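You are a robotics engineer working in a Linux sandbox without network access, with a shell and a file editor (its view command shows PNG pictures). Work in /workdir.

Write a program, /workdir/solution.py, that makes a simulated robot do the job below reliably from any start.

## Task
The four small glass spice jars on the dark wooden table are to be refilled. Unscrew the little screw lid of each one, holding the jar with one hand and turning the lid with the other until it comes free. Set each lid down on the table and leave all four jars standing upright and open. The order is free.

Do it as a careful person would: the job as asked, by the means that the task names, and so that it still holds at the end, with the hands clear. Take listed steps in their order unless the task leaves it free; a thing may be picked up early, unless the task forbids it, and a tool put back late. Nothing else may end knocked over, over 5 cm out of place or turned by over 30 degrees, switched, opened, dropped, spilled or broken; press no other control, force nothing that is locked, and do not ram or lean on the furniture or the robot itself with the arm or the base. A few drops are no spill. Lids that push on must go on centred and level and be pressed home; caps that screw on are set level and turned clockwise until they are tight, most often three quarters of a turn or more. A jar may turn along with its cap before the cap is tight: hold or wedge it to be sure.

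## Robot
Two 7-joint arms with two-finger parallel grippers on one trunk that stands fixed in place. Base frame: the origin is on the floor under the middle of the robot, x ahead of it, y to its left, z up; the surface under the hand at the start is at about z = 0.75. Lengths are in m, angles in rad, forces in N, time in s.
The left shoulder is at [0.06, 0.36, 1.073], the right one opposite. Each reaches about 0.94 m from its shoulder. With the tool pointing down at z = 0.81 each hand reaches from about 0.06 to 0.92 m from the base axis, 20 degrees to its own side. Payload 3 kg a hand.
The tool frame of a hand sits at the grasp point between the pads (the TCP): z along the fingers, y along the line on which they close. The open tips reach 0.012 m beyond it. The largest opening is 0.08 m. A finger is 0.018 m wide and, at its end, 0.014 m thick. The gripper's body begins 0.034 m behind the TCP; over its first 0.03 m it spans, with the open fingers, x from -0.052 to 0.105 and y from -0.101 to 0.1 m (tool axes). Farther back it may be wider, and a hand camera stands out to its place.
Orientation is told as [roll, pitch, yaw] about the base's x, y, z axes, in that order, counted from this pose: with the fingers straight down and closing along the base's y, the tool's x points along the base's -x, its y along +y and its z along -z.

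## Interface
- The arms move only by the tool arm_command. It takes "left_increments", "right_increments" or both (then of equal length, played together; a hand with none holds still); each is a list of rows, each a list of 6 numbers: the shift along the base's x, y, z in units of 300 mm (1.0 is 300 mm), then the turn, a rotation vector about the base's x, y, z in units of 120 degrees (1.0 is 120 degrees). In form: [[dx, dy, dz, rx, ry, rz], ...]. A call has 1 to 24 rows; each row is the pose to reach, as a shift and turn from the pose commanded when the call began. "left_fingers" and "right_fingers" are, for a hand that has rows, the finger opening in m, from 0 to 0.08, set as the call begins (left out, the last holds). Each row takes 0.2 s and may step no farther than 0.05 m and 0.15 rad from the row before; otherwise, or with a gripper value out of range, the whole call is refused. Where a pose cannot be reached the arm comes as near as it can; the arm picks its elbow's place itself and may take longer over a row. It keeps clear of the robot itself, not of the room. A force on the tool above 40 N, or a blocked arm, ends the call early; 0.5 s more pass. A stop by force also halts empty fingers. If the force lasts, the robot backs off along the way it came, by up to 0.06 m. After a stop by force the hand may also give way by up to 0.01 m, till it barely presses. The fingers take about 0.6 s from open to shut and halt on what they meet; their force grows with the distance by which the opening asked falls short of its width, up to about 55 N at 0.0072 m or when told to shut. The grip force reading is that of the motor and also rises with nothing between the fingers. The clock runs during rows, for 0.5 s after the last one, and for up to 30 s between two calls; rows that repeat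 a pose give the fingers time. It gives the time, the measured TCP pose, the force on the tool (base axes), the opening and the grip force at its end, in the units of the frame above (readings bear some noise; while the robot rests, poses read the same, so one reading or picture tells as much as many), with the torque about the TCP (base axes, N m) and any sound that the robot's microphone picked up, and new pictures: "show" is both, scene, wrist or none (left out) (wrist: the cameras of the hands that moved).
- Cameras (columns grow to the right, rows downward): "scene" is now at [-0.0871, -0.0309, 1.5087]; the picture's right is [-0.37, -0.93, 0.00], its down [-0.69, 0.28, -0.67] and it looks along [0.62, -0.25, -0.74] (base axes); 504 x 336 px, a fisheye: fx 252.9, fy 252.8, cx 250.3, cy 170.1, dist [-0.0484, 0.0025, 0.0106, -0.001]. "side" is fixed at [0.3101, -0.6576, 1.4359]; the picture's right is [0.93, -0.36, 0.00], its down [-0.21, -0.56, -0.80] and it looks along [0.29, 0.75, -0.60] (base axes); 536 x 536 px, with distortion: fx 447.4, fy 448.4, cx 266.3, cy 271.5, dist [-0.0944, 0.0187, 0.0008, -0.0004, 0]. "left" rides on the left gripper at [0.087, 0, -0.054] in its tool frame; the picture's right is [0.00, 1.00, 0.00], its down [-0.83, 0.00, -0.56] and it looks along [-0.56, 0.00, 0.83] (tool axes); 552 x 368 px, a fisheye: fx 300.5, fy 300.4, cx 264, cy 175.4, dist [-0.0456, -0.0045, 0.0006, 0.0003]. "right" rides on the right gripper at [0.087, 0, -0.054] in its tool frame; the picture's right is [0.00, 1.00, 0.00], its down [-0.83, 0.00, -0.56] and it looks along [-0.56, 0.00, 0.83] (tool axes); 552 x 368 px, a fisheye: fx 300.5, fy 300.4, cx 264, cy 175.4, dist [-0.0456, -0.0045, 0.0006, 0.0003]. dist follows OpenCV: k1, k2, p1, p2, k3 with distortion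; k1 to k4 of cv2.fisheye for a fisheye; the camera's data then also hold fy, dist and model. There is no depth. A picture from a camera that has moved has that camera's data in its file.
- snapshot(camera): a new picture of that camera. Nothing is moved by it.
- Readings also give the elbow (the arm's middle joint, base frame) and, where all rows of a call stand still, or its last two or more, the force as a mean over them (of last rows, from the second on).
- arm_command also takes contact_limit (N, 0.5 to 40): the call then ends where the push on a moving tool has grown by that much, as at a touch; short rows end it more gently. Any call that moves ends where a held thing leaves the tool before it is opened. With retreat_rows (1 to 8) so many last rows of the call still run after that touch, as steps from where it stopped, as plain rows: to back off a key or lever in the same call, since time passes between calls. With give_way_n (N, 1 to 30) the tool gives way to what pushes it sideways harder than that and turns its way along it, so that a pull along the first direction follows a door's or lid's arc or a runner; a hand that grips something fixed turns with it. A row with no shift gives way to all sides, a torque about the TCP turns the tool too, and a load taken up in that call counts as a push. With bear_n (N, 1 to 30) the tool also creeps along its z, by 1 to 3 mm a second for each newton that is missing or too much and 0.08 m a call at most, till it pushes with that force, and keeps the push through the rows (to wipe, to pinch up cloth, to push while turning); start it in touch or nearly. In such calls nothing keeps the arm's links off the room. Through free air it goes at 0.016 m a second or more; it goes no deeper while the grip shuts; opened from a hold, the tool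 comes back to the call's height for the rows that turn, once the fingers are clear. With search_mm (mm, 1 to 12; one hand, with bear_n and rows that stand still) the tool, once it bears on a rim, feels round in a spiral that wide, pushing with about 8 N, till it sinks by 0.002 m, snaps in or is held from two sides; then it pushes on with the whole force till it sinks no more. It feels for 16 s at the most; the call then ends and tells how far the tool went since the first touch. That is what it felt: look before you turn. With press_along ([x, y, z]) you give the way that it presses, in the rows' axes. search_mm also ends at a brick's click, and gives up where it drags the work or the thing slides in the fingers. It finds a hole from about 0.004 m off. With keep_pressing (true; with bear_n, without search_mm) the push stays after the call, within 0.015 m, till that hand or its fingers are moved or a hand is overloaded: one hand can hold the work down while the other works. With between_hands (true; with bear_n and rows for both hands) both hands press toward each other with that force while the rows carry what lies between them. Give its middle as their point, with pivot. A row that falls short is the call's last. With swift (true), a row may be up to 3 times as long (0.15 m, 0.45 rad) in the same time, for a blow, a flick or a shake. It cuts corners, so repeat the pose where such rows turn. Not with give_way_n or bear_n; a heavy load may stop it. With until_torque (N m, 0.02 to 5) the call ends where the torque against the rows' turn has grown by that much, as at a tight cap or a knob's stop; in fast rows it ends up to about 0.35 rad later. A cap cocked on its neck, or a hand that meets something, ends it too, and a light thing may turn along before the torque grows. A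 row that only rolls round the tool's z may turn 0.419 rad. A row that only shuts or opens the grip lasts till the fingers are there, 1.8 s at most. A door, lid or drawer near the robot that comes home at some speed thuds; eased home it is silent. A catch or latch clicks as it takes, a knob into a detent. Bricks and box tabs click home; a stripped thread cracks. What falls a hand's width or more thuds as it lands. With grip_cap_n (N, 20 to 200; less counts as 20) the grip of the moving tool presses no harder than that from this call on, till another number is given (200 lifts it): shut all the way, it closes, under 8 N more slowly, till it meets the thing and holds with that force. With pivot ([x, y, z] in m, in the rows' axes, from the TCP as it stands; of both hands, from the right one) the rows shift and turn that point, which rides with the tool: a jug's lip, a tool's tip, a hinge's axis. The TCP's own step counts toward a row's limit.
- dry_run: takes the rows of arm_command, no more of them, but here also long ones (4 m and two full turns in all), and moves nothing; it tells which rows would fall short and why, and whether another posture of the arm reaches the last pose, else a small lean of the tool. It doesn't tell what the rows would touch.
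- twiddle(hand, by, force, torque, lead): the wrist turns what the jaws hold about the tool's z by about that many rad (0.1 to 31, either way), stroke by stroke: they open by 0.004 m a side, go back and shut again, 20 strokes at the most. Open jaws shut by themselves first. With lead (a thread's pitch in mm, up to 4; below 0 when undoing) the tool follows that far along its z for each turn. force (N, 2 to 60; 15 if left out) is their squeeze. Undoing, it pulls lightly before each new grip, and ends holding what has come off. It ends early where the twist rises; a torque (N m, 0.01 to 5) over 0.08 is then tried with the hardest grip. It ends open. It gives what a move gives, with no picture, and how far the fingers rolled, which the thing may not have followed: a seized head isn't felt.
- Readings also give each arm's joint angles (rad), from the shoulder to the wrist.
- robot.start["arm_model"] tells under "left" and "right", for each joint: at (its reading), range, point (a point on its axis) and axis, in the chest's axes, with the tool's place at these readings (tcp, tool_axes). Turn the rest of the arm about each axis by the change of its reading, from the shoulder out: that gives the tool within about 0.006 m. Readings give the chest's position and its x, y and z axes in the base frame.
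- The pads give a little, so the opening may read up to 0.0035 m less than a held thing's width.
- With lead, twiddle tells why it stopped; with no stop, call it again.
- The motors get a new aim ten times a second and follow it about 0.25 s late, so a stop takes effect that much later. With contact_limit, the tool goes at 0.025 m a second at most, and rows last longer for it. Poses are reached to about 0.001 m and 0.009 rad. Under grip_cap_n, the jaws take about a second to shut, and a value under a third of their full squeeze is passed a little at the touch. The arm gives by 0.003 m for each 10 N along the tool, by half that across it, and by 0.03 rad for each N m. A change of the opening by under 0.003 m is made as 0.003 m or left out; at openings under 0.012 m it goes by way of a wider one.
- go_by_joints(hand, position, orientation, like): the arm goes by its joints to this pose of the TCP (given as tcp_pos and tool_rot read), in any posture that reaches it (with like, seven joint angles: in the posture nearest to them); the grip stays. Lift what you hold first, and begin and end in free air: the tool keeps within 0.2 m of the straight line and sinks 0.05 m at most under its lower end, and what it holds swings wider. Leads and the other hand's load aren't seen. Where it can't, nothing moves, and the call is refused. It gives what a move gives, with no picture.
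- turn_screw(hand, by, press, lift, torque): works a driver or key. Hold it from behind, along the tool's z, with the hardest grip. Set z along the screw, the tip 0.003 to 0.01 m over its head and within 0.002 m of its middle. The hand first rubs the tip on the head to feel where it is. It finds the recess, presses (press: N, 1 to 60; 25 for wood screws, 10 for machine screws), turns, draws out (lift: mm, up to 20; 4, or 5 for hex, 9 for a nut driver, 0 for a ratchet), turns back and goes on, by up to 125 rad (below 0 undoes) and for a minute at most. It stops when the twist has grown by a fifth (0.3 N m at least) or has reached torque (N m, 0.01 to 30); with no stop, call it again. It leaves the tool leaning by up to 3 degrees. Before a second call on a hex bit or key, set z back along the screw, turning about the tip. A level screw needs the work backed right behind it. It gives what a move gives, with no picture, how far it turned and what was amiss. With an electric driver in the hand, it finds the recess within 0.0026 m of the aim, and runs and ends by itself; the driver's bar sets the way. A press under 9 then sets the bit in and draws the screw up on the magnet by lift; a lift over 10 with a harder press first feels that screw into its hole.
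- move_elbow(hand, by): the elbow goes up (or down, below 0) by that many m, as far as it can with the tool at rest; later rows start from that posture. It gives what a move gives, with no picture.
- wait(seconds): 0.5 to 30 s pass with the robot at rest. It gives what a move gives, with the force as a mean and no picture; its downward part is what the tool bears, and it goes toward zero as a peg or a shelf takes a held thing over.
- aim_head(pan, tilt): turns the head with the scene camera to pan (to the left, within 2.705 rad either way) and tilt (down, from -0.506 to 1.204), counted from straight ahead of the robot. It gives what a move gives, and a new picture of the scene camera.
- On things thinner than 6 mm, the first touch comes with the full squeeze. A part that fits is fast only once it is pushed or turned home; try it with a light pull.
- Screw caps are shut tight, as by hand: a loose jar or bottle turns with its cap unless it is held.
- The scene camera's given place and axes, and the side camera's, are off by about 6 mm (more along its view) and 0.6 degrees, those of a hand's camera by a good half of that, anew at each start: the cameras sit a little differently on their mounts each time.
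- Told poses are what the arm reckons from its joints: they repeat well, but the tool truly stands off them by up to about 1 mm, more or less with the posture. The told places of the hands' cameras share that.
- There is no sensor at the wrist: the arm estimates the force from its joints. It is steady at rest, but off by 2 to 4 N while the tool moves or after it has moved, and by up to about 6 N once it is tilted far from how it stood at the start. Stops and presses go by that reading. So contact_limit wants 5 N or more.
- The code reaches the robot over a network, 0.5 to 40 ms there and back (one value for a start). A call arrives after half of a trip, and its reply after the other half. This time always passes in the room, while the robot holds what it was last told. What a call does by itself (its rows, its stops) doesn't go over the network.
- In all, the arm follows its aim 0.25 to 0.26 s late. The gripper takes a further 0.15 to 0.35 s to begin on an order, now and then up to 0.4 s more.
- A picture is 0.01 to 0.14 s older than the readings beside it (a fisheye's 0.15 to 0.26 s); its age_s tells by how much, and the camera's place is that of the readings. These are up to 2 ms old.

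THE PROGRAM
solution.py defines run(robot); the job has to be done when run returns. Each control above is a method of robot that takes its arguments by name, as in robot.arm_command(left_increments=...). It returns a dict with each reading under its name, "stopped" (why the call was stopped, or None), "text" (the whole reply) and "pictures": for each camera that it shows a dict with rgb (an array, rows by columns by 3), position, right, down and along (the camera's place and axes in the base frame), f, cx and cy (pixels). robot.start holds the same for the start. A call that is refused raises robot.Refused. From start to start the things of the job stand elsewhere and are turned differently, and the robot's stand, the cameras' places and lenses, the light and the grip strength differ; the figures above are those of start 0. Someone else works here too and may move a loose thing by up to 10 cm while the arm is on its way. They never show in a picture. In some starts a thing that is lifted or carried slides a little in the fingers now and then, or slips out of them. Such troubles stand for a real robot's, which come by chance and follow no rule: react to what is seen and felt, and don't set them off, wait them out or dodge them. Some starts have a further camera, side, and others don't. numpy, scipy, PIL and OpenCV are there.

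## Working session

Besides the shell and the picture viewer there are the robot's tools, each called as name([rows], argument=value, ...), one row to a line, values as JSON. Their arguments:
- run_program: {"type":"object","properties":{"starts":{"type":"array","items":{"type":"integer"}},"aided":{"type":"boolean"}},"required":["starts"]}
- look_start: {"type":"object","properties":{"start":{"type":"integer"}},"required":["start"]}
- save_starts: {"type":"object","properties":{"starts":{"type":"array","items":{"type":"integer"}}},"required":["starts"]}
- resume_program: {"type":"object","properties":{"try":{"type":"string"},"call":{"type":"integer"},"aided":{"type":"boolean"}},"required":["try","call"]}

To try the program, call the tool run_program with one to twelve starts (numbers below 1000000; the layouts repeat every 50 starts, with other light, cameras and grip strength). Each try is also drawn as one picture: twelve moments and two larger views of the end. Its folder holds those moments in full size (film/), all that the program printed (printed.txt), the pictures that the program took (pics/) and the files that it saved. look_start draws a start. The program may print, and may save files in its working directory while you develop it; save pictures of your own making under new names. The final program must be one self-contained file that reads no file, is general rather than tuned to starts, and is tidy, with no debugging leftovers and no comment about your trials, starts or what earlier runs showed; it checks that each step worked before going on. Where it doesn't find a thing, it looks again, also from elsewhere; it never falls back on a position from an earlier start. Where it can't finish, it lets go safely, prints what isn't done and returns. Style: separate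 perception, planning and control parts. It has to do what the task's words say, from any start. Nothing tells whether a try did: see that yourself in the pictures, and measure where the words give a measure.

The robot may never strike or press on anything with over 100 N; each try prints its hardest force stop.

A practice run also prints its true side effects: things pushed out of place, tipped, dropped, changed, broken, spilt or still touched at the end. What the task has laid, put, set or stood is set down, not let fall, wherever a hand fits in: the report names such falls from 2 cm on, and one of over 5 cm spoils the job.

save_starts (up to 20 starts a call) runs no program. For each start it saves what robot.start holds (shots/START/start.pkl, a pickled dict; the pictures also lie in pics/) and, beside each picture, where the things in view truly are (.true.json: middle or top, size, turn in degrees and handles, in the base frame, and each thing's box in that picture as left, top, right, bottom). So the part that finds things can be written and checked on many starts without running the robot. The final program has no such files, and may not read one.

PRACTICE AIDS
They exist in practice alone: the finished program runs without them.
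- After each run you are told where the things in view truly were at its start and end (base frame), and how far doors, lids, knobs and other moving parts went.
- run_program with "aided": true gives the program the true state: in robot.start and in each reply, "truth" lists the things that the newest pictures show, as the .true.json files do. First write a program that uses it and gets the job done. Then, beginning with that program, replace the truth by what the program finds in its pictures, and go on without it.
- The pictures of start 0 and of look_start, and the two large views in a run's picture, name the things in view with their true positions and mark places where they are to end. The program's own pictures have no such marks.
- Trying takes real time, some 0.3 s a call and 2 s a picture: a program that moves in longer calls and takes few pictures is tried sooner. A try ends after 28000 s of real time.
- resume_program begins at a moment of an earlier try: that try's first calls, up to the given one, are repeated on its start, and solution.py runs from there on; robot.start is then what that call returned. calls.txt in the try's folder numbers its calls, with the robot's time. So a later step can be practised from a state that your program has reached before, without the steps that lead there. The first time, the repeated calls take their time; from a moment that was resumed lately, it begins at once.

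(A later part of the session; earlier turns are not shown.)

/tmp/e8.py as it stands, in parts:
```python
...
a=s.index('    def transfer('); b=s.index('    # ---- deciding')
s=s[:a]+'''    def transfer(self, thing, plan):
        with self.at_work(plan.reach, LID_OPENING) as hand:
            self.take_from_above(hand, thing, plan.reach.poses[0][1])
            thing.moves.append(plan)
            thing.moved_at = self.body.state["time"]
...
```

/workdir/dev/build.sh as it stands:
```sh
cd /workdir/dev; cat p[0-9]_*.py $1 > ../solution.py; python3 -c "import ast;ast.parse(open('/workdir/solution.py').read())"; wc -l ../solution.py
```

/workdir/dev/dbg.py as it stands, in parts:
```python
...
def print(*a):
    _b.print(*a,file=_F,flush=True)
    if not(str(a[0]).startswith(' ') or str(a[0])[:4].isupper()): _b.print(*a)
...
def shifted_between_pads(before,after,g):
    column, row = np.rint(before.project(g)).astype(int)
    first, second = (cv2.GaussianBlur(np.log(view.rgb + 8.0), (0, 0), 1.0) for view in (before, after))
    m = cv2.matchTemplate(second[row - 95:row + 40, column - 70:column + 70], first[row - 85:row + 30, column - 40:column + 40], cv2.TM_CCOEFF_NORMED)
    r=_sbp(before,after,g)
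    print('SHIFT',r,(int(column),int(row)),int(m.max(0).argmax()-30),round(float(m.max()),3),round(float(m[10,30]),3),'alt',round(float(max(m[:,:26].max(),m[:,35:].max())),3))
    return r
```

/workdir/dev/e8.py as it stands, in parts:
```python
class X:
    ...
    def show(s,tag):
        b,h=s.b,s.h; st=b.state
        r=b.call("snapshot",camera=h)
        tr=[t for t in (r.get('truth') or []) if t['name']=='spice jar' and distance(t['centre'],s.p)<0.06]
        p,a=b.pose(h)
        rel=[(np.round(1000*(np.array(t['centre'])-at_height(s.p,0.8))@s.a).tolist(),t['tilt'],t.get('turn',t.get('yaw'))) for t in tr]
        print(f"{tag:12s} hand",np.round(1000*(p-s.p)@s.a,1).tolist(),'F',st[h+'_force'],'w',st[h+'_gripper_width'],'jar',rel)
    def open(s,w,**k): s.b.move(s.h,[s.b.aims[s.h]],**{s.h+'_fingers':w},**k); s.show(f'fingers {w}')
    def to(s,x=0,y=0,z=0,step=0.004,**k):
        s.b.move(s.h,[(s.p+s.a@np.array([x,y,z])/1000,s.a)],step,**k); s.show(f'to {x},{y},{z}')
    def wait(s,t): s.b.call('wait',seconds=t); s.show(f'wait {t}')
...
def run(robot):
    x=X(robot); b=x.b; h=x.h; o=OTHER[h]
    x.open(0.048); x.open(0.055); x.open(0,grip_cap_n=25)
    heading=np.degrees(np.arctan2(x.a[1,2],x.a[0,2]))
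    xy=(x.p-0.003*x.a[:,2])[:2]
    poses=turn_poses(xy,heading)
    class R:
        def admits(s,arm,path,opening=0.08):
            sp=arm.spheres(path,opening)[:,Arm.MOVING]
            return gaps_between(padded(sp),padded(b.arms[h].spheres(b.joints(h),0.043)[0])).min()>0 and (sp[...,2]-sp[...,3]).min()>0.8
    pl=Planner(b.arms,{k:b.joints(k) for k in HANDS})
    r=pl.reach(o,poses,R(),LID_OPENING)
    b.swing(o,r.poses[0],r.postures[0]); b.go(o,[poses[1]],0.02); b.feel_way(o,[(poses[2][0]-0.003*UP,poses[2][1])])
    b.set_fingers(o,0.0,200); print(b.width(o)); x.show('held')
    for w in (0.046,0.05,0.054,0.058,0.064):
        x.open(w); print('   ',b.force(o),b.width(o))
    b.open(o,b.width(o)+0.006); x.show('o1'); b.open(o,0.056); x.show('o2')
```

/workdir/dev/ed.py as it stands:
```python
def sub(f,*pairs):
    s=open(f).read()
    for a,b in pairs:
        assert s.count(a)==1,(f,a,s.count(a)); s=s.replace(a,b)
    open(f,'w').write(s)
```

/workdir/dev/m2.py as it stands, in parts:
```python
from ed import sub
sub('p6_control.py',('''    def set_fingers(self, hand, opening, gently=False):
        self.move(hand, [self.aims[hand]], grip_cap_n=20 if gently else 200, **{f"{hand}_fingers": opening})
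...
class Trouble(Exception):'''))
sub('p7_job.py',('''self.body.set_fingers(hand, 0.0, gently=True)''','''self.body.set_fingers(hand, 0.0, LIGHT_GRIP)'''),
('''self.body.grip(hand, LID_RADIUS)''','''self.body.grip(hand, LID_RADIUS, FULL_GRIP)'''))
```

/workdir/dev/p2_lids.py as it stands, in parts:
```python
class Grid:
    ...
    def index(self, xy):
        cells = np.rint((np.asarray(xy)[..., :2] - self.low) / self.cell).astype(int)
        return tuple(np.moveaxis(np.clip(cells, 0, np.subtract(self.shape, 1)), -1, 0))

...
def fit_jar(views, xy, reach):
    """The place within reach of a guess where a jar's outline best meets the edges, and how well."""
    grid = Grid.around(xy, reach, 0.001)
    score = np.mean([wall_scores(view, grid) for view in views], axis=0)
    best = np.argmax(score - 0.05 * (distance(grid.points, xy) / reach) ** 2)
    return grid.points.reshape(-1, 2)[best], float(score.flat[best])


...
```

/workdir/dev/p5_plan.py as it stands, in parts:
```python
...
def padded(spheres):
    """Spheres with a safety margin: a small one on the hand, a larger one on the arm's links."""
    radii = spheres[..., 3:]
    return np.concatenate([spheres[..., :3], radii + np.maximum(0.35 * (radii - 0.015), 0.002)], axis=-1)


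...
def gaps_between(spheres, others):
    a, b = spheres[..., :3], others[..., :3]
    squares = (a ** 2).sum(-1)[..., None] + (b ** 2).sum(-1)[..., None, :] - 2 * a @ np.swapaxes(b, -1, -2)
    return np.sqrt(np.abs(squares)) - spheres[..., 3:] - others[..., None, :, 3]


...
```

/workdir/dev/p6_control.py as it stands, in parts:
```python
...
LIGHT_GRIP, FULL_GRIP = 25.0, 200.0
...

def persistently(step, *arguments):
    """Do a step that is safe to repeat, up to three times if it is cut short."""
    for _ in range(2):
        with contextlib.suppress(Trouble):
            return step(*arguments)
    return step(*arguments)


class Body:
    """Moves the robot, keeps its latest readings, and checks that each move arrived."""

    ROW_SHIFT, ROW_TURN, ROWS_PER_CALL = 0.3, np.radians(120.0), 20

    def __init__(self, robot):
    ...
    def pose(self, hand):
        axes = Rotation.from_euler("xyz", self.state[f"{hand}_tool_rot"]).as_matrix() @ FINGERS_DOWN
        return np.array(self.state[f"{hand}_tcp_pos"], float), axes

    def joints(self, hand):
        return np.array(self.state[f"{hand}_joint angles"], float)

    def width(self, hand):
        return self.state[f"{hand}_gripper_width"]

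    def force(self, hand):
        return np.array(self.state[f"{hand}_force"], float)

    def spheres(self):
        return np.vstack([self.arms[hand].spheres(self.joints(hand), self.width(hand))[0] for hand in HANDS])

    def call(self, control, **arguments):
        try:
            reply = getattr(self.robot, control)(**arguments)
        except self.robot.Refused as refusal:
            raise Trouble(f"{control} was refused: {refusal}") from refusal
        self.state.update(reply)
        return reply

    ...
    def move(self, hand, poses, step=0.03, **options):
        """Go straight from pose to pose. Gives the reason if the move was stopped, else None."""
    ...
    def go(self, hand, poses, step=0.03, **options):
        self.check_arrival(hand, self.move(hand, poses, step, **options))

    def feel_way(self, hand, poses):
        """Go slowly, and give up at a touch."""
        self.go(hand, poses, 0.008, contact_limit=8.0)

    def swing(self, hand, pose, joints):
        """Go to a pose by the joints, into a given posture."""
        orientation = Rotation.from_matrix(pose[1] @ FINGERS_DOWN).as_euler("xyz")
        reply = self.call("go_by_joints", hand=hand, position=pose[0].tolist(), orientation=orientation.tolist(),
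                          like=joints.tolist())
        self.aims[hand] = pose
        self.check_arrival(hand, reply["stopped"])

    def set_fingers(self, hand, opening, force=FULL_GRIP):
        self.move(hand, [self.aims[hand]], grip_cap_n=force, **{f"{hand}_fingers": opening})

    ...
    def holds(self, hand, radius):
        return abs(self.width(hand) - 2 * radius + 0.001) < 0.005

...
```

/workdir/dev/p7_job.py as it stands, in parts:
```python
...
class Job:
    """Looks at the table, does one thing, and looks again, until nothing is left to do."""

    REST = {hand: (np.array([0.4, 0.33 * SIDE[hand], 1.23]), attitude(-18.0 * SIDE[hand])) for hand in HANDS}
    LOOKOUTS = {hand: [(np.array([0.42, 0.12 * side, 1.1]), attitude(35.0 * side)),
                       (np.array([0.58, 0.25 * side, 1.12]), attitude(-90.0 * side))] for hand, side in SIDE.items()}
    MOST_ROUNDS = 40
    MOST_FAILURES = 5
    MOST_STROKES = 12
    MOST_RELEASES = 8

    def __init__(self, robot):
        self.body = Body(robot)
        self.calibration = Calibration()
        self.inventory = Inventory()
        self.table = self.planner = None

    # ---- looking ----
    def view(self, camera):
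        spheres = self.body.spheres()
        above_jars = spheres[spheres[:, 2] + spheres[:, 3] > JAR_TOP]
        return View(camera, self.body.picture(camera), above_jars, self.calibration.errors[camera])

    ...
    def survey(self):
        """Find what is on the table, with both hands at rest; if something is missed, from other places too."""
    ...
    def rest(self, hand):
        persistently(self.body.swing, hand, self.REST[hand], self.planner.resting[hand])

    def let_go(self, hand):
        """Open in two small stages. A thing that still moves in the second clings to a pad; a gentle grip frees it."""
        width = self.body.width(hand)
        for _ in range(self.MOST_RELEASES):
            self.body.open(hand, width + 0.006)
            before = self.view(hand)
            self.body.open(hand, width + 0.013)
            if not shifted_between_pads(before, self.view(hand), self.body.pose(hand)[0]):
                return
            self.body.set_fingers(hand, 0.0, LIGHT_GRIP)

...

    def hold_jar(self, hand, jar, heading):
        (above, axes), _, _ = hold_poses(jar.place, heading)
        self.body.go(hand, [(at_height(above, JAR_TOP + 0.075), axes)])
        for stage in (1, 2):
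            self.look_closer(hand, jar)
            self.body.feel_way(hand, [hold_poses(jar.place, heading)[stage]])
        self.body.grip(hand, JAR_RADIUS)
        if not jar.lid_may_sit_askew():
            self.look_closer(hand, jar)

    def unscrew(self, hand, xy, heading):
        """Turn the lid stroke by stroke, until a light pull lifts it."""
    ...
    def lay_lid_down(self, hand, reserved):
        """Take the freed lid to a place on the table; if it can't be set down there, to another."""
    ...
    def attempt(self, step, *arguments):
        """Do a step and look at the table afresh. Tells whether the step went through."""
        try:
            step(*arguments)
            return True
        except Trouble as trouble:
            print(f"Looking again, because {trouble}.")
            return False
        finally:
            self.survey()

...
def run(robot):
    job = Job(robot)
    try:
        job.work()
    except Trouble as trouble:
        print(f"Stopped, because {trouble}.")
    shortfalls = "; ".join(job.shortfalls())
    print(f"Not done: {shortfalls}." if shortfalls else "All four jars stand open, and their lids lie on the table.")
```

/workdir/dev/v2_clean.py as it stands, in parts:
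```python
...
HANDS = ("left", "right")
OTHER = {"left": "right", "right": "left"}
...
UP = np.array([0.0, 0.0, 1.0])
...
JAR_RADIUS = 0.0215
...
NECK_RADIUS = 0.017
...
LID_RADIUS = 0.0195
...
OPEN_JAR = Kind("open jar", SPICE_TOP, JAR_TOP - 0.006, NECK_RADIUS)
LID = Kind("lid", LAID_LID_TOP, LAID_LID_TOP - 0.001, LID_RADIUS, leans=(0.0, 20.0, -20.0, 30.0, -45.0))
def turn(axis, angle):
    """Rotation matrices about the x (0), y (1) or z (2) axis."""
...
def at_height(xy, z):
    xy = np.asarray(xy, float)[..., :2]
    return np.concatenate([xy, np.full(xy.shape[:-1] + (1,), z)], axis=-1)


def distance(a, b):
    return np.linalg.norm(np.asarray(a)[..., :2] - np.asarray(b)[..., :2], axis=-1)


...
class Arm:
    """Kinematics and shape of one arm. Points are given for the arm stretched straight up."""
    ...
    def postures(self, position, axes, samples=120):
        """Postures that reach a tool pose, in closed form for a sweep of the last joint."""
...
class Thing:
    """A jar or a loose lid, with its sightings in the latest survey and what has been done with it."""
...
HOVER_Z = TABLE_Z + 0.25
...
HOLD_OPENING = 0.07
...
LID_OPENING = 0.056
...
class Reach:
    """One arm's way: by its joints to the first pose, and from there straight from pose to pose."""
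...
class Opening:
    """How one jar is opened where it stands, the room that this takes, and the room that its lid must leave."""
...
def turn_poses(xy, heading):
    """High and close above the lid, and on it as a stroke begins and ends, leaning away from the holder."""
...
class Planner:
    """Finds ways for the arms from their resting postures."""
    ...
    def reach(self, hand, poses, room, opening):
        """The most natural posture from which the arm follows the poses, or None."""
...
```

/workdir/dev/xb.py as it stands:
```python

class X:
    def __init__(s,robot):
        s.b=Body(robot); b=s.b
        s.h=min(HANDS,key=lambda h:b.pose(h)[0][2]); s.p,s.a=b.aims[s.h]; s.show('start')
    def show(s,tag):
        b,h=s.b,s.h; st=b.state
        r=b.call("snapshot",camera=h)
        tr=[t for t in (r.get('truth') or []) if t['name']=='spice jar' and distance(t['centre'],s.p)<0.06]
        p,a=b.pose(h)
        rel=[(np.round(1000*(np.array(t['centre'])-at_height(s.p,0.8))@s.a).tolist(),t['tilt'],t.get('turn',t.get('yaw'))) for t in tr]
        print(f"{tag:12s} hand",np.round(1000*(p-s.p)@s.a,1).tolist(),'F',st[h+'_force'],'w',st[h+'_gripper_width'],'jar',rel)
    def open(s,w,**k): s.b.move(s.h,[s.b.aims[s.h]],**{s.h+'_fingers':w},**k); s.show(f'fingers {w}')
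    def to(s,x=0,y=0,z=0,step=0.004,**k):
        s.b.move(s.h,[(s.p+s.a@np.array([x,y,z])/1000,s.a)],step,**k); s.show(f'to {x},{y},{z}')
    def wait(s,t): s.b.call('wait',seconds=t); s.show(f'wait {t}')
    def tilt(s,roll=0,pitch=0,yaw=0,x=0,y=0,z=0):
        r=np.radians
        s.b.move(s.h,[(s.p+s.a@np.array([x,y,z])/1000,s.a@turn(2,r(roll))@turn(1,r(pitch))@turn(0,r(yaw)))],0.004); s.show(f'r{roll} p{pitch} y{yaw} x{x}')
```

```bash
cd /workdir/dev; sed -n 62,130p p5_plan.py; python3 - <<'EOF'
s=open('e8.py').read()
s=s.replace("gaps_between(padded(sp),padded(b.arms[h].spheres(b.joints(h),0.043)[0])).min()>0 and","gaps_between(sp,b.arms[h].spheres(b.joints(h),0.043)[0]).min()>-0.003 and")
s=s.replace("xy=(x.p-0.003*x.a[:,2])[:2]","xy=(x.p-0.002*x.a[:,2])[:2]")
open('e8.py','w').write(s)
EOF
sh build.sh e8.py
```

```text
    def clearance(self, spheres):
        """The least gap between each set of spheres and the things on the table."""
        spheres = padded(spheres)
        posts = np.vstack([as_posts(self.jars, JAR_TOP), as_posts(self.lids, LAID_LID_TOP),
                           self.table.pumpkin + [0, 0, 0.012, 0.01], self.HEAD_MAST])
        from_crates = self.table.from_crates[self.table.grid.index(spheres)] - 0.015
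        to_crates = np.hypot(from_crates.clip(0), (spheres[..., 2] - CRATE_TOP).clip(0)) - spheres[..., 3]
        return np.minimum(gaps_to_posts(spheres, posts).min(-1), to_crates).min(-1)

    def admits(self, arm, joints, opening=FULL_OPENING):
        """Whether all these postures keep off the things, the table, the walls and the robot itself."""
        spheres = arm.spheres(joints, opening)
        moving = padded(spheres[:, Arm.MOVING])
        return bool((moving[..., 2] - moving[..., 3]).min() > TABLE_Z
                    and (np.abs(moving[..., 1]) + moving[..., 3]).max() < self.HALF_WIDTH
                    and self.clearance(spheres[:, Arm.MOVING]).min() > 0
                    and gaps_between(moving, self.robot).min(initial=1.0) > 0
                    and gaps_between(spheres[:, Arm.WRIST_AND_HAND], spheres[:, Arm.UPPER_ARM]).min() > 0.03)

    def has_room(self, places, from_edge, from_things):
        """Whether places lie on the bare table with so much room around them."""
        free = self.table.may_carry(places, from_edge, from_things)
        for xy in self.jars + self.lids:
            free &= distance(places, xy) > JAR_RADIUS + from_things
        return free

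    def spots(self, spacing, from_edge, from_things):
        places = Grid(*WORK_AREA, spacing).points.reshape(-1, 2)
        return places[self.has_room(places, from_edge, from_things)]

    def nearness_to_edge(self, places, within):
        return (within - self.table.from_edge[self.table.grid.index(places)]).clip(0)

    def nearness_to_crates(self, places, within):
        return (within - self.table.from_crates[self.table.grid.index(places)]).clip(0)


@dataclass
class Reach:
    """One arm's way: by its joints to the first pose, and from there straight from pose to pose."""
    hand: str
    poses: list
    postures: np.ndarray


@dataclass
class Opening:
    """How one jar is opened where it stands, the room that this takes, and the room that its lid must leave."""
    heading: float
    holder: Reach
    turner: Reach
    swept: np.ndarray
    reserved: np.ndarray


@dataclass
class Transfer:
    """How a jar or a loose lid is taken by its top and set down at the end of a route."""
    route: list
    lift: float
    reach: Reach
    swept: np.ndarray


def hold_poses(xy, heading):
    """Above, before and around the jar's body, with the hand level and its camera up."""
    axes = attitude(heading, 88.0, 180.0)
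    back = -direction(heading)
    return [(at_height(xy, z) + offset * back, axes)
1642 ../solution.py
```

resume_program(try="039_start307", call=433, aided=true)

```text
start 307: the program ran to its end; ended at 509 s after 26 calls; force stops 1, the hardest at 40 N; side effects: spice jar is still touched; picture: runs/043_start307/film.png
truly, at the start (base frame, m): spice jar middle [0.494, -0.224, 0.8], turned 105.0 degrees; spice jar middle [0.36, -0.099, 0.8], turned -22.0 degrees; spice jar middle [0.523, 0.164, 0.8], turned -139.0 degrees; spice jar middle [0.673, -0.088, 0.8], turned 169.0 degrees; lid middle [0.523, 0.164, 0.844], turned -139.0 degrees; lid middle [0.494, -0.224, 0.844], turned 105.0 degrees; lid middle [0.673, -0.088, 0.844], turned 169.0 degrees; quince middle [0.825, 0.292, 0.795], turned -172.0 degrees; lid middle [0.36, -0.099, 0.844], turned -22.0 degrees; pumpkin middle [0.476, 0.528, 0.837], turned -89.0 degrees; quince middle [0.822, 0.388, 0.797], turned -155.0 degrees; walnut middle [0.854, 0.077, 0.771], turned -77.0 degrees; walnut middle [0.835, 0.035, 0.772], turned -96.0 degrees; walnut middle [0.897, 0.122, 0.772], turned 70.0 degrees; quince middle [0.918, 0.293, 0.797], turned -20.0 degrees; walnut middle [0.876, 0.033, 0.771], turned -169.0 degrees
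truly, at the end (base frame, m): spice jar middle [0.494, -0.224, 0.8], turned 105.0 degrees; spice jar middle [0.368, -0.093, 0.8], turned -19.0 degrees; spice jar middle [0.523, 0.164, 0.8], turned -139.0 degrees; spice jar middle [0.673, -0.088, 0.8], turned 169.0 degrees; lid middle [0.494, -0.224, 0.844], turned 105.0 degrees; lid middle [0.541, -0.159, 0.759], turned -23.0 degrees; lid middle [0.523, 0.164, 0.844], turned -139.0 degrees; lid middle [0.673, -0.088, 0.844], turned 169.0 degrees
start        hand [0.0, 0.0, 0.0] F [1.1, -0.6, 3.6] w 0.0416 jar [([-0.0, -0.0, -2.0], 2, -10.0)]
fingers 0.048 hand [-0.1, 0.0, 0.0] F [0.5, -0.1, -0.8] w 0.0477 jar [([-0.0, -2.0, -5.0], 2, -19.0)]
fingers 0.055 hand [-0.1, 0.0, 0.0] F [0.5, 0.2, -0.6] w 0.0547 jar [([-0.0, -6.0, -6.0], 2, -20.0)]
fingers 0    hand [-0.1, -0.0, -0.1] F [0.2, 0.0, -0.3] w 0.0426 jar [([-0.0, -0.0, -6.0], 2, -19.0)]
0.0326
held         hand [-0.1, -0.4, 0.3] F [2.0, -1.6, -0.9] w 0.0426 jar [([-0.0, -0.0, -5.0], 2, -19.0)]
fingers 0.046 hand [-0.2, 0.8, 0.3] F [1.3, -1.0, -2.0] w 0.0458 jar [([-0.0, -1.0, -4.0], 2, -18.0)]
    [-1.6 -0.7  5.3] 0.0325
fingers 0.05 hand [-0.3, 1.8, 0.6] F [-1.7, 0.0, -1.5] w 0.0495 jar [([-0.0, -2.0, -4.0], 2, -18.0)]
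    [ 2.7 -0.3  2.9] 0.0324
fingers 0.054 hand [-0.1, 2.8, 0.4] F [-6.0, -0.1, -1.0] w 0.0538 jar [([-0.0, -3.0, -4.0], 2, -18.0)]
    [ 5.3 -0.2  2.1] 0.0324
fingers 0.058 hand [0.0, 5.2, 0.0] F [-3.1, 0.4, -0.5] w 0.0578 jar [([-0.0, -3.0, -4.0], 2, -18.0)]
    [ 4.4 -0.4  1.4] 0.0324
fingers 0.064 hand [-0.1, 6.3, 0.5] F [-7.3, -0.7, 0.3] w 0.0631 jar [([1.0, -4.0, -4.0], 2, -18.0)]
    [7.9 0.8 1.3] 0.0324
o1           hand [-0.1, 2.9, 0.5] F [-1.6, -0.9, -1.3] w 0.064 jar [([-0.0, -8.0, -5.0], 2, -19.0)]
o2           hand [-0.1, 3.2, 0.5] F [-1.7, -0.8, -1.3] w 0.064 jar [([-0.0, -8.0, -4.0], 2, -19.0)]
```

```bash
cd /workdir/dev; cp e8.py e10.py; cat xb.py > e8.py; cat >> e8.py <<'EOF'
def run(robot):
    x=X(robot)
    x.open(0.048); x.open(0.055)
    for z in (8,-8,8):
        x.to(0,0,z); x.open(0,grip_cap_n=200); x.to(0,0,0); x.open(0.048); x.open(0.055)
EOF
sh build.sh e8.py
```

```text
1630 ../solution.py
```

resume_program(try="039_start307", call=433, aided=true)

```text
start 307: the program ran to its end; ended at 507 s after 35 calls; force stops 0; side effects: spice jar is still touched; picture: runs/044_start307/film.png
truly, at the start (base frame, m): spice jar middle [0.494, -0.224, 0.8], turned 105.0 degrees; spice jar middle [0.36, -0.099, 0.8], turned -22.0 degrees; spice jar middle [0.523, 0.164, 0.8], turned -139.0 degrees; spice jar middle [0.673, -0.088, 0.8], turned 169.0 degrees; lid middle [0.523, 0.164, 0.844], turned -139.0 degrees; lid middle [0.494, -0.224, 0.844], turned 105.0 degrees; lid middle [0.673, -0.088, 0.844], turned 169.0 degrees; quince middle [0.825, 0.292, 0.795], turned -172.0 degrees; lid middle [0.36, -0.099, 0.844], turned -22.0 degrees; pumpkin middle [0.476, 0.528, 0.837], turned -89.0 degrees; quince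 middle [0.822, 0.388, 0.797], turned -155.0 degrees; walnut middle [0.854, 0.077, 0.771], turned -77.0 degrees; walnut middle [0.835, 0.035, 0.772], turned -96.0 degrees; walnut middle [0.897, 0.122, 0.772], turned 70.0 degrees; quince middle [0.918, 0.293, 0.797], turned -20.0 degrees; walnut middle [0.876, 0.033, 0.771], turned -169.0 degrees
truly, at the end (base frame, m): spice jar middle [0.494, -0.224, 0.8], turned 105.0 degrees; spice jar middle [0.364, -0.087, 0.8], turned -33.0 degrees; spice jar middle [0.523, 0.164, 0.8], turned -139.0 degrees; spice jar middle [0.673, -0.088, 0.8], turned 169.0 degrees; lid middle [0.494, -0.224, 0.844], turned 105.0 degrees; lid middle [0.541, -0.159, 0.759], turned -23.0 degrees; lid middle [0.523, 0.164, 0.844], turned -139.0 degrees; lid middle [0.673, -0.088, 0.844], turned 169.0 degrees
start        hand [0.0, 0.0, 0.0] F [1.1, -0.6, 3.6] w 0.0416 jar [([-0.0, -0.0, -2.0], 2, -10.0)]
fingers 0.048 hand [-0.1, 0.0, 0.0] F [0.5, 0.0, -0.8] w 0.0477 jar [([-0.0, -2.0, -5.0], 2, -19.0)]
fingers 0.055 hand [-0.1, 0.0, 0.0] F [0.5, 0.0, -0.5] w 0.0547 jar [([-0.0, -6.0, -6.0], 2, -20.0)]
to 0,0,8     hand [0.1, 0.8, 7.8] F [-0.8, 0.9, 2.6] w 0.0547 jar [([0.0, -5.0, 1.0], 2, -22.0)]
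fingers 0    hand [0.1, 0.7, 8.0] F [-0.1, 0.9, 2.0] w 0.0424 jar [([0.0, 0.0, 3.0], 2, -17.0)]
to 0,0,0     hand [-0.3, 1.6, 0.8] F [1.6, -2.5, 0.8] w 0.0424 jar [([-0.0, 1.0, -4.0], 2, -17.0)]
fingers 0.048 hand [-0.3, 1.9, 0.3] F [1.4, -1.7, 0.9] w 0.0484 jar [([-0.0, -1.0, -5.0], 2, -20.0)]
fingers 0.055 hand [-0.2, 1.6, -0.4] F [1.0, -1.7, 2.0] w 0.0553 jar [([-0.0, -4.0, -7.0], 2, -22.0)]
to 0,0,-8    hand [-0.3, 1.4, -7.2] F [0.0, -2.9, 1.7] w 0.0553 jar [([-0.0, -5.0, -11.0], 2, -14.0)]
fingers 0    hand [-0.2, 0.5, -7.9] F [0.8, -0.8, 2.5] w 0.0417 jar [([-0.0, 1.0, -9.0], 2, -8.0)]
to 0,0,0     hand [-0.0, 1.0, -1.0] F [2.8, 0.7, 3.4] w 0.0417 jar [([1.0, 1.0, -2.0], 2, -8.0)]
fingers 0.048 hand [-0.1, 1.0, -1.0] F [2.7, -1.6, -2.1] w 0.0477 jar [([1.0, -1.0, -6.0], 2, -19.0)]
fingers 0.055 hand [-0.2, 1.0, -1.0] F [2.9, -1.5, -1.6] w 0.0547 jar [([-0.0, -4.0, -7.0], 2, -20.0)]
to 0,0,8     hand [-0.2, 0.8, 7.4] F [0.5, -0.1, 1.8] w 0.0549 jar [([-0.0, -6.0, -4.0], 2, -34.0)]
fingers 0    hand [-0.1, 0.6, 7.8] F [0.7, -0.8, 0.8] w 0.0419 jar [([-0.0, 1.0, -2.0], 2, -29.0)]
to 0,0,0     hand [-0.2, 1.2, 0.7] F [-0.5, -3.6, 2.4] w 0.0419 jar [([-0.0, 1.0, -8.0], 2, -29.0)]
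fingers 0.048 hand [-0.2, 1.5, 0.1] F [-1.3, -2.6, 2.9] w 0.0477 jar [([1.0, -1.0, -10.0], 2, -30.0)]
fingers 0.055 hand [-0.3, 1.5, 0.0] F [-2.2, -1.5, 3.6] w 0.0546 jar [([-0.0, -5.0, -11.0], 2, -33.0)]
```

```bash
cd /workdir/runs/044_start307; python3 -c "
from PIL import Image
import glob
fs=sorted(glob.glob('pics/*left.png'))
fs=[fs[0],fs[2],fs[8],fs[13]]
W=Image.new('RGB',(828*2,480*2))
for i,f in enumerate(fs): W.paste(Image.open(f).crop((160,240,367,360)).resize((828,480),Image.LANCZOS),((i%2)*828,(i//2)*480))
W.point(lambda v:int(255*(v/255)**0.55)).save('/workdir/dev/t.png')"
```

```text
(no output)
```

View /workdir/dev/t.png

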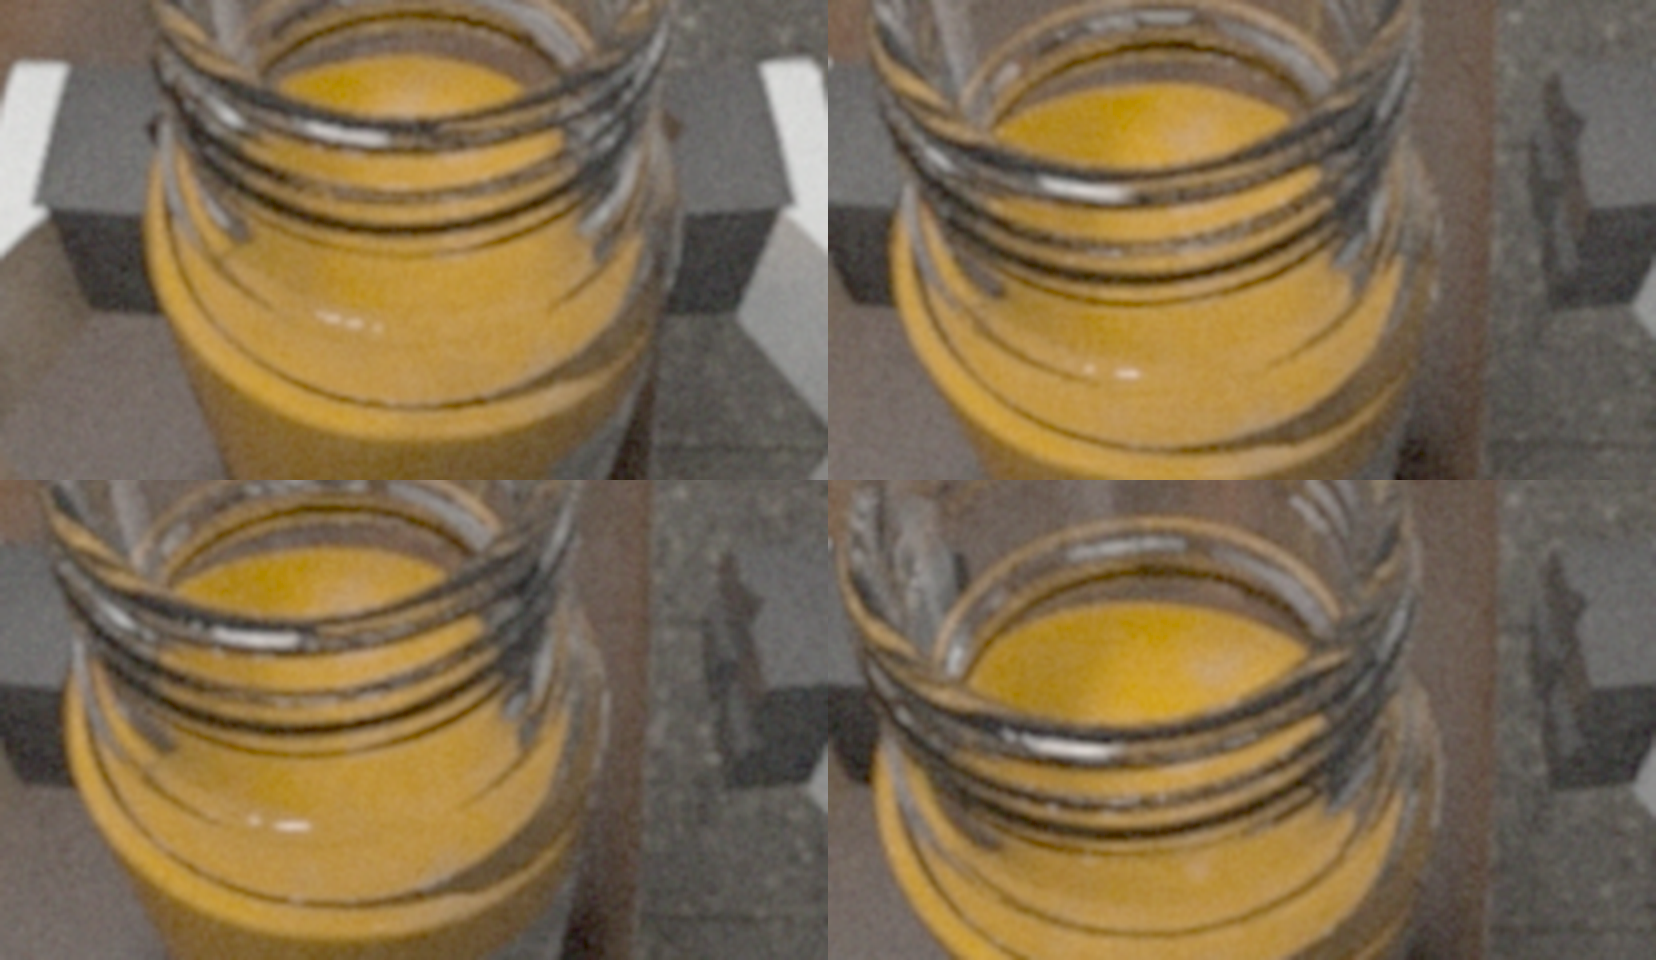

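```bash
cd /workdir/dev; python3 - <<'EOF'
s=open('e10.py').read()
i=s.index("    for w in (0.046")
s=s[:i]+'''    x.open(0.05); x.open(0.064); print(b.force(o))
    x.wait(5); x.wait(10); print(b.force(o))
    q,ax=b.aims[o]
    for d in (10,20,30,45,60):
        st=b.move(o,[(q,turn(2,np.radians(d))@ax)]); x.show(f'twist {d}'); print('   ',st,b.force(o),b.width(o))
    b.open(o,b.width(o)+0.006); x.show('o1'); b.open(o,0.056); x.show('o2')
'''
open('e8.py','w').write(s)
EOF
sh build.sh e8.py
```

```text
1645 ../solution.py
```

resume_program(try="039_start307", call=433, aided=true)

```text
start 307: the program ran to its end; ended at 525 s after 34 calls; force stops 0; side effects: none; picture: runs/045_start307/film.png
truly, at the start (base frame, m): spice jar middle [0.494, -0.224, 0.8], turned 105.0 degrees; spice jar middle [0.36, -0.099, 0.8], turned -22.0 degrees; spice jar middle [0.523, 0.164, 0.8], turned -139.0 degrees; spice jar middle [0.673, -0.088, 0.8], turned 169.0 degrees; lid middle [0.523, 0.164, 0.844], turned -139.0 degrees; lid middle [0.494, -0.224, 0.844], turned 105.0 degrees; lid middle [0.673, -0.088, 0.844], turned 169.0 degrees; quince middle [0.825, 0.292, 0.795], turned -172.0 degrees; lid middle [0.36, -0.099, 0.844], turned -22.0 degrees; pumpkin middle [0.476, 0.528, 0.837], turned -89.0 degrees; quince middle [0.822, 0.388, 0.797], turned -155.0 degrees; walnut middle [0.854, 0.077, 0.771], turned -77.0 degrees; walnut middle [0.835, 0.035, 0.772], turned -96.0 degrees; walnut middle [0.897, 0.122, 0.772], turned 70.0 degrees; quince middle [0.918, 0.293, 0.797], turned -20.0 degrees; walnut middle [0.876, 0.033, 0.771], turned -169.0 degrees
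truly, at the end (base frame, m): spice jar middle [0.494, -0.224, 0.8], turned 105.0 degrees; spice jar middle [0.359, -0.095, 0.8], turned 42.0 degrees; spice jar middle [0.523, 0.164, 0.8], turned -139.0 degrees; spice jar middle [0.673, -0.088, 0.8], turned 169.0 degrees; lid middle [0.494, -0.224, 0.844], turned 105.0 degrees; lid middle [0.541, -0.159, 0.759], turned -23.0 degrees; lid middle [0.523, 0.164, 0.844], turned -139.0 degrees; lid middle [0.673, -0.088, 0.844], turned 169.0 degrees
start        hand [0.0, 0.0, 0.0] F [1.1, -0.6, 3.6] w 0.0416 jar [([-0.0, -0.0, -2.0], 2, -10.0)]
fingers 0.048 hand [-0.1, 0.0, 0.0] F [0.5, 0.0, -0.8] w 0.0477 jar [([-0.0, -2.0, -5.0], 2, -19.0)]
fingers 0.055 hand [-0.1, 0.0, 0.0] F [0.5, 0.0, -0.5] w 0.0547 jar [([-0.0, -6.0, -6.0], 2, -20.0)]
fingers 0    hand [-0.1, -0.0, -0.1] F [0.2, -0.1, -0.3] w 0.0426 jar [([-0.0, -0.0, -6.0], 2, -19.0)]
0.0326
held         hand [-0.1, -0.4, 0.4] F [2.8, -1.6, -0.9] w 0.0426 jar [([-0.0, -0.0, -5.0], 2, -19.0)]
fingers 0.05 hand [-0.2, 1.6, 0.8] F [-2.0, -3.4, -1.1] w 0.0491 jar [([-0.0, -2.0, -4.0], 2, -19.0)]
fingers 0.064 hand [-0.1, 5.1, 0.7] F [-9.4, -3.2, -2.2] w 0.0631 jar [([1.0, -5.0, -5.0], 2, -19.0)]
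[11.5 -0.1  2.5]
wait 5       hand [0.0, 0.1, 0.2] F [-0.6, -0.9, -1.0] w 0.0642 jar [([-0.0, -2.0, -4.0], 2, -18.0)]
wait 10      hand [0.0, 0.1, 0.2] F [-0.8, -1.0, -1.2] w 0.0642 jar [([-0.0, -2.0, -4.0], 1, -18.0)]
[0.2 0.6 2.6]
twist 10     hand [0.0, 0.2, 0.2] F [-0.7, -1.0, -1.2] w 0.0642 jar [([-0.0, -1.0, -4.0], 1, -8.0)]
    None [-2.  -0.1  5.1] 0.0325
twist 20     hand [0.0, 0.1, 0.2] F [-0.7, -1.0, -1.2] w 0.0642 jar [([-0.0, 0.0, -4.0], 0, 2.0)]
    None [ 0.2 -0.2  1.1] 0.0324
twist 30     hand [0.0, 0.1, 0.2] F [-0.8, -1.0, -1.2] w 0.0642 jar [([-0.0, 0.0, -4.0], 0, 12.0)]
    None [ 0.7 -0.7  1.5] 0.0324
twist 45     hand [0.0, 0.2, 0.2] F [-0.8, -1.0, -1.1] w 0.0642 jar [([-0.0, 0.0, -4.0], 0, 28.0)]
    None [ 0.8 -0.6  2.9] 0.0324
twist 60     hand [0.0, 0.2, 0.2] F [-0.7, -1.0, -1.1] w 0.0642 jar [([-0.0, 0.0, -4.0], 0, 42.0)]
    None [ 1.1 -0.9  0.5] 0.0324
o1           hand [0.0, 0.2, 0.2] F [-0.8, -1.0, -1.2] w 0.0642 jar [([-0.0, 1.0, -4.0], 0, 42.0)]
o2           hand [0.0, 0.2, 0.2] F [-0.8, -1.0, -1.2] w 0.0642 jar [([-0.0, 1.0, -4.0], 0, 42.0)]
```

```bash
cd /workdir/dev; tail -2 ../runs/045_start307/calls.txt; cat > e8.py <<'EOF'

def run(robot):
    job=Job(robot); b=job.body
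    o=min(HANDS,key=lambda h:b.pose(h)[0][2]); h=OTHER[o]; p,a=b.aims[h]
    b.open(o,0.08); q,ax=b.aims[o]; b.go(o,[(q-0.03*ax[:,2],ax)])
    a=turn(2,-0.35)@a
    def centre():
        return [t for t in b.state['truth'] if t['name']=='spice jar' and distance(t['centre'],p)<0.08][0]
    def fingers(w,cap=200): b.move(h,[b.aims[h]],grip_cap_n=cap,**{h+'_fingers':w})
    rng=np.random.default_rng(3)
    job.view(h)
    def check(w):
        fingers(w+0.006); fingers(w+0.012); v=job.view(h); fingers(w+0.018)
        return shifted_between_pads(v,job.view(h),b.pose(h)[0])
    res={}
    for k in range(200):
        cap=(200,25)[k%2]; t=centre()
        ax=turn(2,np.radians(rng.uniform(-8,8)))@a@turn(1,rng.uniform(-0.01,0.01))
        b.move(h,[(at_height(t['centre'],p[2])+rng.uniform(-0.0015,0.0015,3),ax)])
        fingers(0,cap); w=b.width(h)
        b.move(h,[(p+0.007*UP,a),(p-0.003*UP,a)],0.003)
        c=check(w)
        res.setdefault(cap,[]).append((c,w))
        if c:
            n=0; info=centre(),b.state['time']
            while c and n<12: fingers(0,25); c=check(w); n+=1
            print(k,cap,'w',w,info,n)
    for cap,r in res.items(): print(cap,np.mean(r,axis=0))
EOF
sh build.sh e8.py
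```

```text
466 524.7 s arm_command
467 524.7 s snapshot
1634 ../solution.py
```

resume_program(try="045_start307", call=467, aided=true)

```text
start 307: the program ran to its end; ended at 2163 s after 1603 calls; force stops 12, the hardest at 41 N; side effects: none; picture: runs/046_start307/film.png
truly, at the start (base frame, m): spice jar middle [0.494, -0.224, 0.8], turned 105.0 degrees; spice jar middle [0.36, -0.099, 0.8], turned -22.0 degrees; spice jar middle [0.523, 0.164, 0.8], turned -139.0 degrees; spice jar middle [0.673, -0.088, 0.8], turned 169.0 degrees; lid middle [0.523, 0.164, 0.844], turned -139.0 degrees; lid middle [0.494, -0.224, 0.844], turned 105.0 degrees; lid middle [0.673, -0.088, 0.844], turned 169.0 degrees; quince middle [0.825, 0.292, 0.795], turned -172.0 degrees; lid middle [0.36, -0.099, 0.844], turned -22.0 degrees; pumpkin middle [0.476, 0.528, 0.837], turned -89.0 degrees; quince middle [0.822, 0.388, 0.797], turned -155.0 degrees; walnut middle [0.854, 0.077, 0.771], turned -77.0 degrees; walnut middle [0.835, 0.035, 0.772], turned -96.0 degrees; walnut middle [0.897, 0.122, 0.772], turned 70.0 degrees; quince middle [0.918, 0.293, 0.797], turned -20.0 degrees; walnut middle [0.876, 0.033, 0.771], turned -169.0 degrees
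truly, at the end (base frame, m): spice jar middle [0.494, -0.224, 0.8], turned 105.0 degrees; spice jar middle [0.36, -0.098, 0.8], turned 22.0 degrees; spice jar middle [0.523, 0.164, 0.8], turned -139.0 degrees; spice jar middle [0.673, -0.088, 0.8], turned 169.0 degrees; lid middle [0.494, -0.224, 0.844], turned 105.0 degrees; lid middle [0.541, -0.159, 0.759], turned -23.0 degrees; lid middle [0.523, 0.164, 0.844], turned -139.0 degrees; lid middle [0.673, -0.088, 0.844], turned 169.0 degrees
200 [0.       0.032817]
25 [0.       0.032986]
```

```bash
cd /workdir/dev; cat > m3.py <<'EOF'
from ed import sub
s=open('p7_job.py').read()
old=s[s.index('    def let_go(self, hand):'):s.index('    def hold_jar(')]
sub('p7_job.py',(old,'''    def opens_free(self, hand):
        """Open the fingers in small stages. Tells whether the thing between them is seen to stay behind."""
        width, views = self.body.width(hand), []
        for wider in (0.006, 0.012, 0.018):
            self.body.open(hand, width + wider)
            views.append(self.view(hand))
            if len(views) > 1 and not shifted_between_pads(*views[-2:], self.body.pose(hand)[0]):
                return True
        return False

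    def let_go(self, hand, get_help):
        """Let go of a thing. If it clings to a pad, grip it again and start anew, now and then with help."""
        for release in range(self.MOST_RELEASES):
            if release:
                self.body.set_fingers(hand, 0.0, LIGHT_GRIP)
            if get_help and release % 3 == 2:
                get_help()
            if self.opens_free(hand):
                return
        raise Snag(f"a thing clings to the open {hand} hand, which therefore stays where it is")

    def pull_free(self, plan):
        """Steady a jar by its top while the hand to which it clings opens wide, and keep up that pull for a while."""
        holder = plan.holder.hand
        place, _ = fit_jar([self.view(holder)], self.body.pose(holder)[0], 0.01)
        _, above, (_, axes), _ = turn_poses(place, plan.heading)
        with contextlib.suppress(Trouble), self.at_work(plan.turner, LID_OPENING) as turner:
            self.body.go(turner, [above], 0.02)
            self.body.feel_way(turner, [(at_height(place, OPEN_JAR.grip_z), axes)])
            self.body.set_fingers(turner, 0.0)
            self.body.set_fingers(holder, HOLD_OPENING)
            self.body.call("wait", seconds=8.0)
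            self.body.set_fingers(holder, 2 * JAR_RADIUS + 0.006)

    @contextlib.contextmanager
    def at_work(self, reach, opening, get_help=None):
        """Bring a hand over its work; afterwards, whatever happened, let go and take it back to rest."""
        hand = reach.hand
        try:
            self.body.open(hand, opening)
            self.body.swing(hand, reach.poses[0], reach.postures[0])
            yield hand
        finally:
            if any(self.body.holds(hand, radius) for radius in (NECK_RADIUS, LID_RADIUS, JAR_RADIUS)):
                self.let_go(hand, get_help)
            self.body.open(hand, opening)
            position, axes = self.body.aims[hand]
            if position[2] < HOVER_Z - 0.01:
                persistently(self.body.go, hand, [(at_height(position, HOVER_Z), axes)], 0.02)
            self.rest(hand)

    def open_jar(self, jar, plan):
        with self.at_work(plan.holder, HOLD_OPENING, lambda: self.pull_free(plan)) as holder:
            self.hold_jar(holder, jar, plan.heading)
            with self.at_work(plan.turner, LID_OPENING) as turner:
                jar.lid_in_doubt = True
                self.unscrew(turner, jar.place, plan.heading)
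                self.lay_lid_down(turner, plan.reserved)
                jar.kind, jar.lid_in_doubt = OPEN_JAR, False
                self.inventory.things.append(Thing(LID, self.body.pose(turner)[0][:2], set_down=True))

'''),
('''        try:
            step(*arguments)
            return True
        except Trouble as trouble:
            print(f"Looking again, because {trouble}.")
            return False
        finally:
            self.survey()
''','''        went_through = False
        try:
            step(*arguments)
            went_through = True
        except Trouble as trouble:
            print(f"Looking again, because {trouble}.")
        self.survey()
        return went_through
'''),
('''    except Trouble as trouble:
        print(f"Stopped, because {trouble}.")
    shortfalls = "; ".join(job.shortfalls())
''','''    except (Trouble, Snag) as trouble:
        reasons.append(f"the work was stopped, because {trouble}")
    shortfalls = "; ".join([*reasons, *job.shortfalls()])
'''),('''    job = Job(robot)
''','''    job, reasons = Job(robot), []
'''),('MOST_RELEASES = 8','MOST_RELEASES = 10'))
sub('p6_control.py',('''def persistently(''','''class Snag(Exception):
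    """A thing does not come off a pad, so the hand must not be moved."""


def persistently('''))
EOF
PYTHONPATH=. python3 m3.py
cat xb.py > e8.py; cat >> e8.py <<'EOF'
def run(robot):
    x=X(robot); job=Job(robot); b=job.body=x.b; h=x.h; o=OTHER[h]
    heading=np.degrees(np.arctan2(x.a[1,2],x.a[0,2]))
    poses=turn_poses((x.p+0.002*x.a[:,2])[:2],heading)
    class R:
        def admits(s,arm,path,opening=0.08):
            sp=arm.spheres(path,opening)[:,Arm.MOVING]
            return gaps_between(sp,b.arms[h].spheres(b.joints(h),0.043)[0]).min()>-0.003 and (sp[...,2]-sp[...,3]).min()>0.8
    job.planner=Planner(b.arms,{k:b.joints(k) for k in HANDS})
    plan=Opening(heading,Reach(h,[],None),job.planner.reach(o,poses,R(),LID_OPENING),None,None)
    g=globals(); f=fit_jar
    def spy(*k):
        r=f(*k); print('fit',np.round(1000*(at_height(r[0],x.p[2])-x.p)@x.a),r[1]); return r
    g['fit_jar']=spy
    of=job.opens_free
    def of2(hand):
        r=of(hand); x.show(f'{hand} {r}'); return r
    job.opens_free=of2
    def helper(): x.show('help'); job.pull_free(plan); x.show('helped')
    job.let_go(h,helper)
    x.open(0.07); x.to(150,step=0.02)
EOF
sh build.sh e8.py
```

```text
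1673 ../solution.py
```

resume_program(try="039_start307", call=433, aided=true)

```text
start 307: the program ran to its end; ended at 571 s after 86 calls; force stops 0; side effects: none; picture: runs/047_start307/film.png
truly, at the start (base frame, m): spice jar middle [0.494, -0.224, 0.8], turned 105.0 degrees; spice jar middle [0.36, -0.099, 0.8], turned -22.0 degrees; spice jar middle [0.523, 0.164, 0.8], turned -139.0 degrees; spice jar middle [0.673, -0.088, 0.8], turned 169.0 degrees; lid middle [0.523, 0.164, 0.844], turned -139.0 degrees; lid middle [0.494, -0.224, 0.844], turned 105.0 degrees; lid middle [0.673, -0.088, 0.844], turned 169.0 degrees; quince middle [0.825, 0.292, 0.795], turned -172.0 degrees; lid middle [0.36, -0.099, 0.844], turned -22.0 degrees; pumpkin middle [0.476, 0.528, 0.837], turned -89.0 degrees; quince middle [0.822, 0.388, 0.797], turned -155.0 degrees; walnut middle [0.854, 0.077, 0.771], turned -77.0 degrees; walnut middle [0.835, 0.035, 0.772], turned -96.0 degrees; walnut middle [0.897, 0.122, 0.772], turned 70.0 degrees; quince middle [0.918, 0.293, 0.797], turned -20.0 degrees; walnut middle [0.876, 0.033, 0.771], turned -169.0 degrees
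truly, at the end (base frame, m): spice jar middle [0.494, -0.224, 0.8], turned 105.0 degrees; spice jar middle [0.361, -0.093, 0.8], turned -17.0 degrees; spice jar middle [0.523, 0.164, 0.8], turned -139.0 degrees; spice jar middle [0.673, -0.088, 0.8], turned 169.0 degrees; lid middle [0.494, -0.224, 0.844], turned 105.0 degrees; lid middle [0.541, -0.159, 0.759], turned -23.0 degrees; lid middle [0.523, 0.164, 0.844], turned -139.0 degrees; lid middle [0.673, -0.088, 0.844], turned 169.0 degrees
start        hand [0.0, 0.0, 0.0] F [1.1, -0.6, 3.6] w 0.0416 jar [([-0.0, -0.0, -2.0], 2, -10.0)]
left False   hand [-0.1, -0.0, -0.1] F [0.4, 0.1, -0.4] w 0.0595 jar [([-0.0, -8.0, -5.0], 2, -20.0)]
left False   hand [-0.2, -0.1, -0.2] F [0.7, -0.1, -0.7] w 0.0606 jar [([-0.0, -9.0, -6.0], 2, -20.0)]
help         hand [-0.1, -0.1, -0.3] F [0.3, -0.4, -0.3] w 0.0426 jar [([-0.0, -0.0, -6.0], 2, -19.0)]
fit [-0. -2. -1.] 0.9657871882120769
right True   hand [0.6, 0.5, -0.1] F [-0.7, -1.1, 0.5] w 0.0485 jar [([1.0, -3.0, -5.0], 2, -16.0)]
helped       hand [0.6, 0.4, -0.1] F [-0.9, -1.2, 0.0] w 0.0485 jar [([1.0, -3.0, -5.0], 2, -17.0)]
left False   hand [0.5, 0.4, -0.1] F [-1.0, -1.3, -0.6] w 0.0666 jar [([1.0, -12.0, -7.0], 2, -20.0)]
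left False   hand [0.5, 0.2, -0.2] F [-1.0, -0.6, -0.7] w 0.0608 jar [([1.0, -9.0, -6.0], 2, -20.0)]
left False   hand [0.4, 0.2, 0.1] F [-0.6, -0.6, -1.6] w 0.0608 jar [([1.0, -9.0, -6.0], 2, -20.0)]
help         hand [0.5, 0.2, -0.0] F [-0.6, -0.6, -1.1] w 0.0428 jar [([1.0, -0.0, -5.0], 2, -18.0)]
fit [-0.  1. -3.] 0.9775663216908773
right True   hand [0.5, 0.2, 0.1] F [0.1, -1.3, -1.5] w 0.0488 jar [([-0.0, -1.0, -5.0], 0, -17.0)]
helped       hand [0.4, 0.2, 0.2] F [0.6, -1.5, -1.9] w 0.0488 jar [([-0.0, -1.0, -5.0], 0, -17.0)]
left True    hand [0.4, 0.1, 0.2] F [0.6, -1.5, -1.9] w 0.0608 jar [([-0.0, -1.0, -5.0], 0, -17.0)]
fingers 0.07 hand [0.4, 0.1, 0.2] F [0.5, -1.5, -1.9] w 0.0698 jar [([-0.0, -1.0, -5.0], 0, -17.0)]
to 150,0,0   hand [149.5, 1.1, -0.2] F [-0.2, -0.4, -2.2] w 0.0698 jar [([-0.0, -1.0, -5.0], 0, -17.0)]
```

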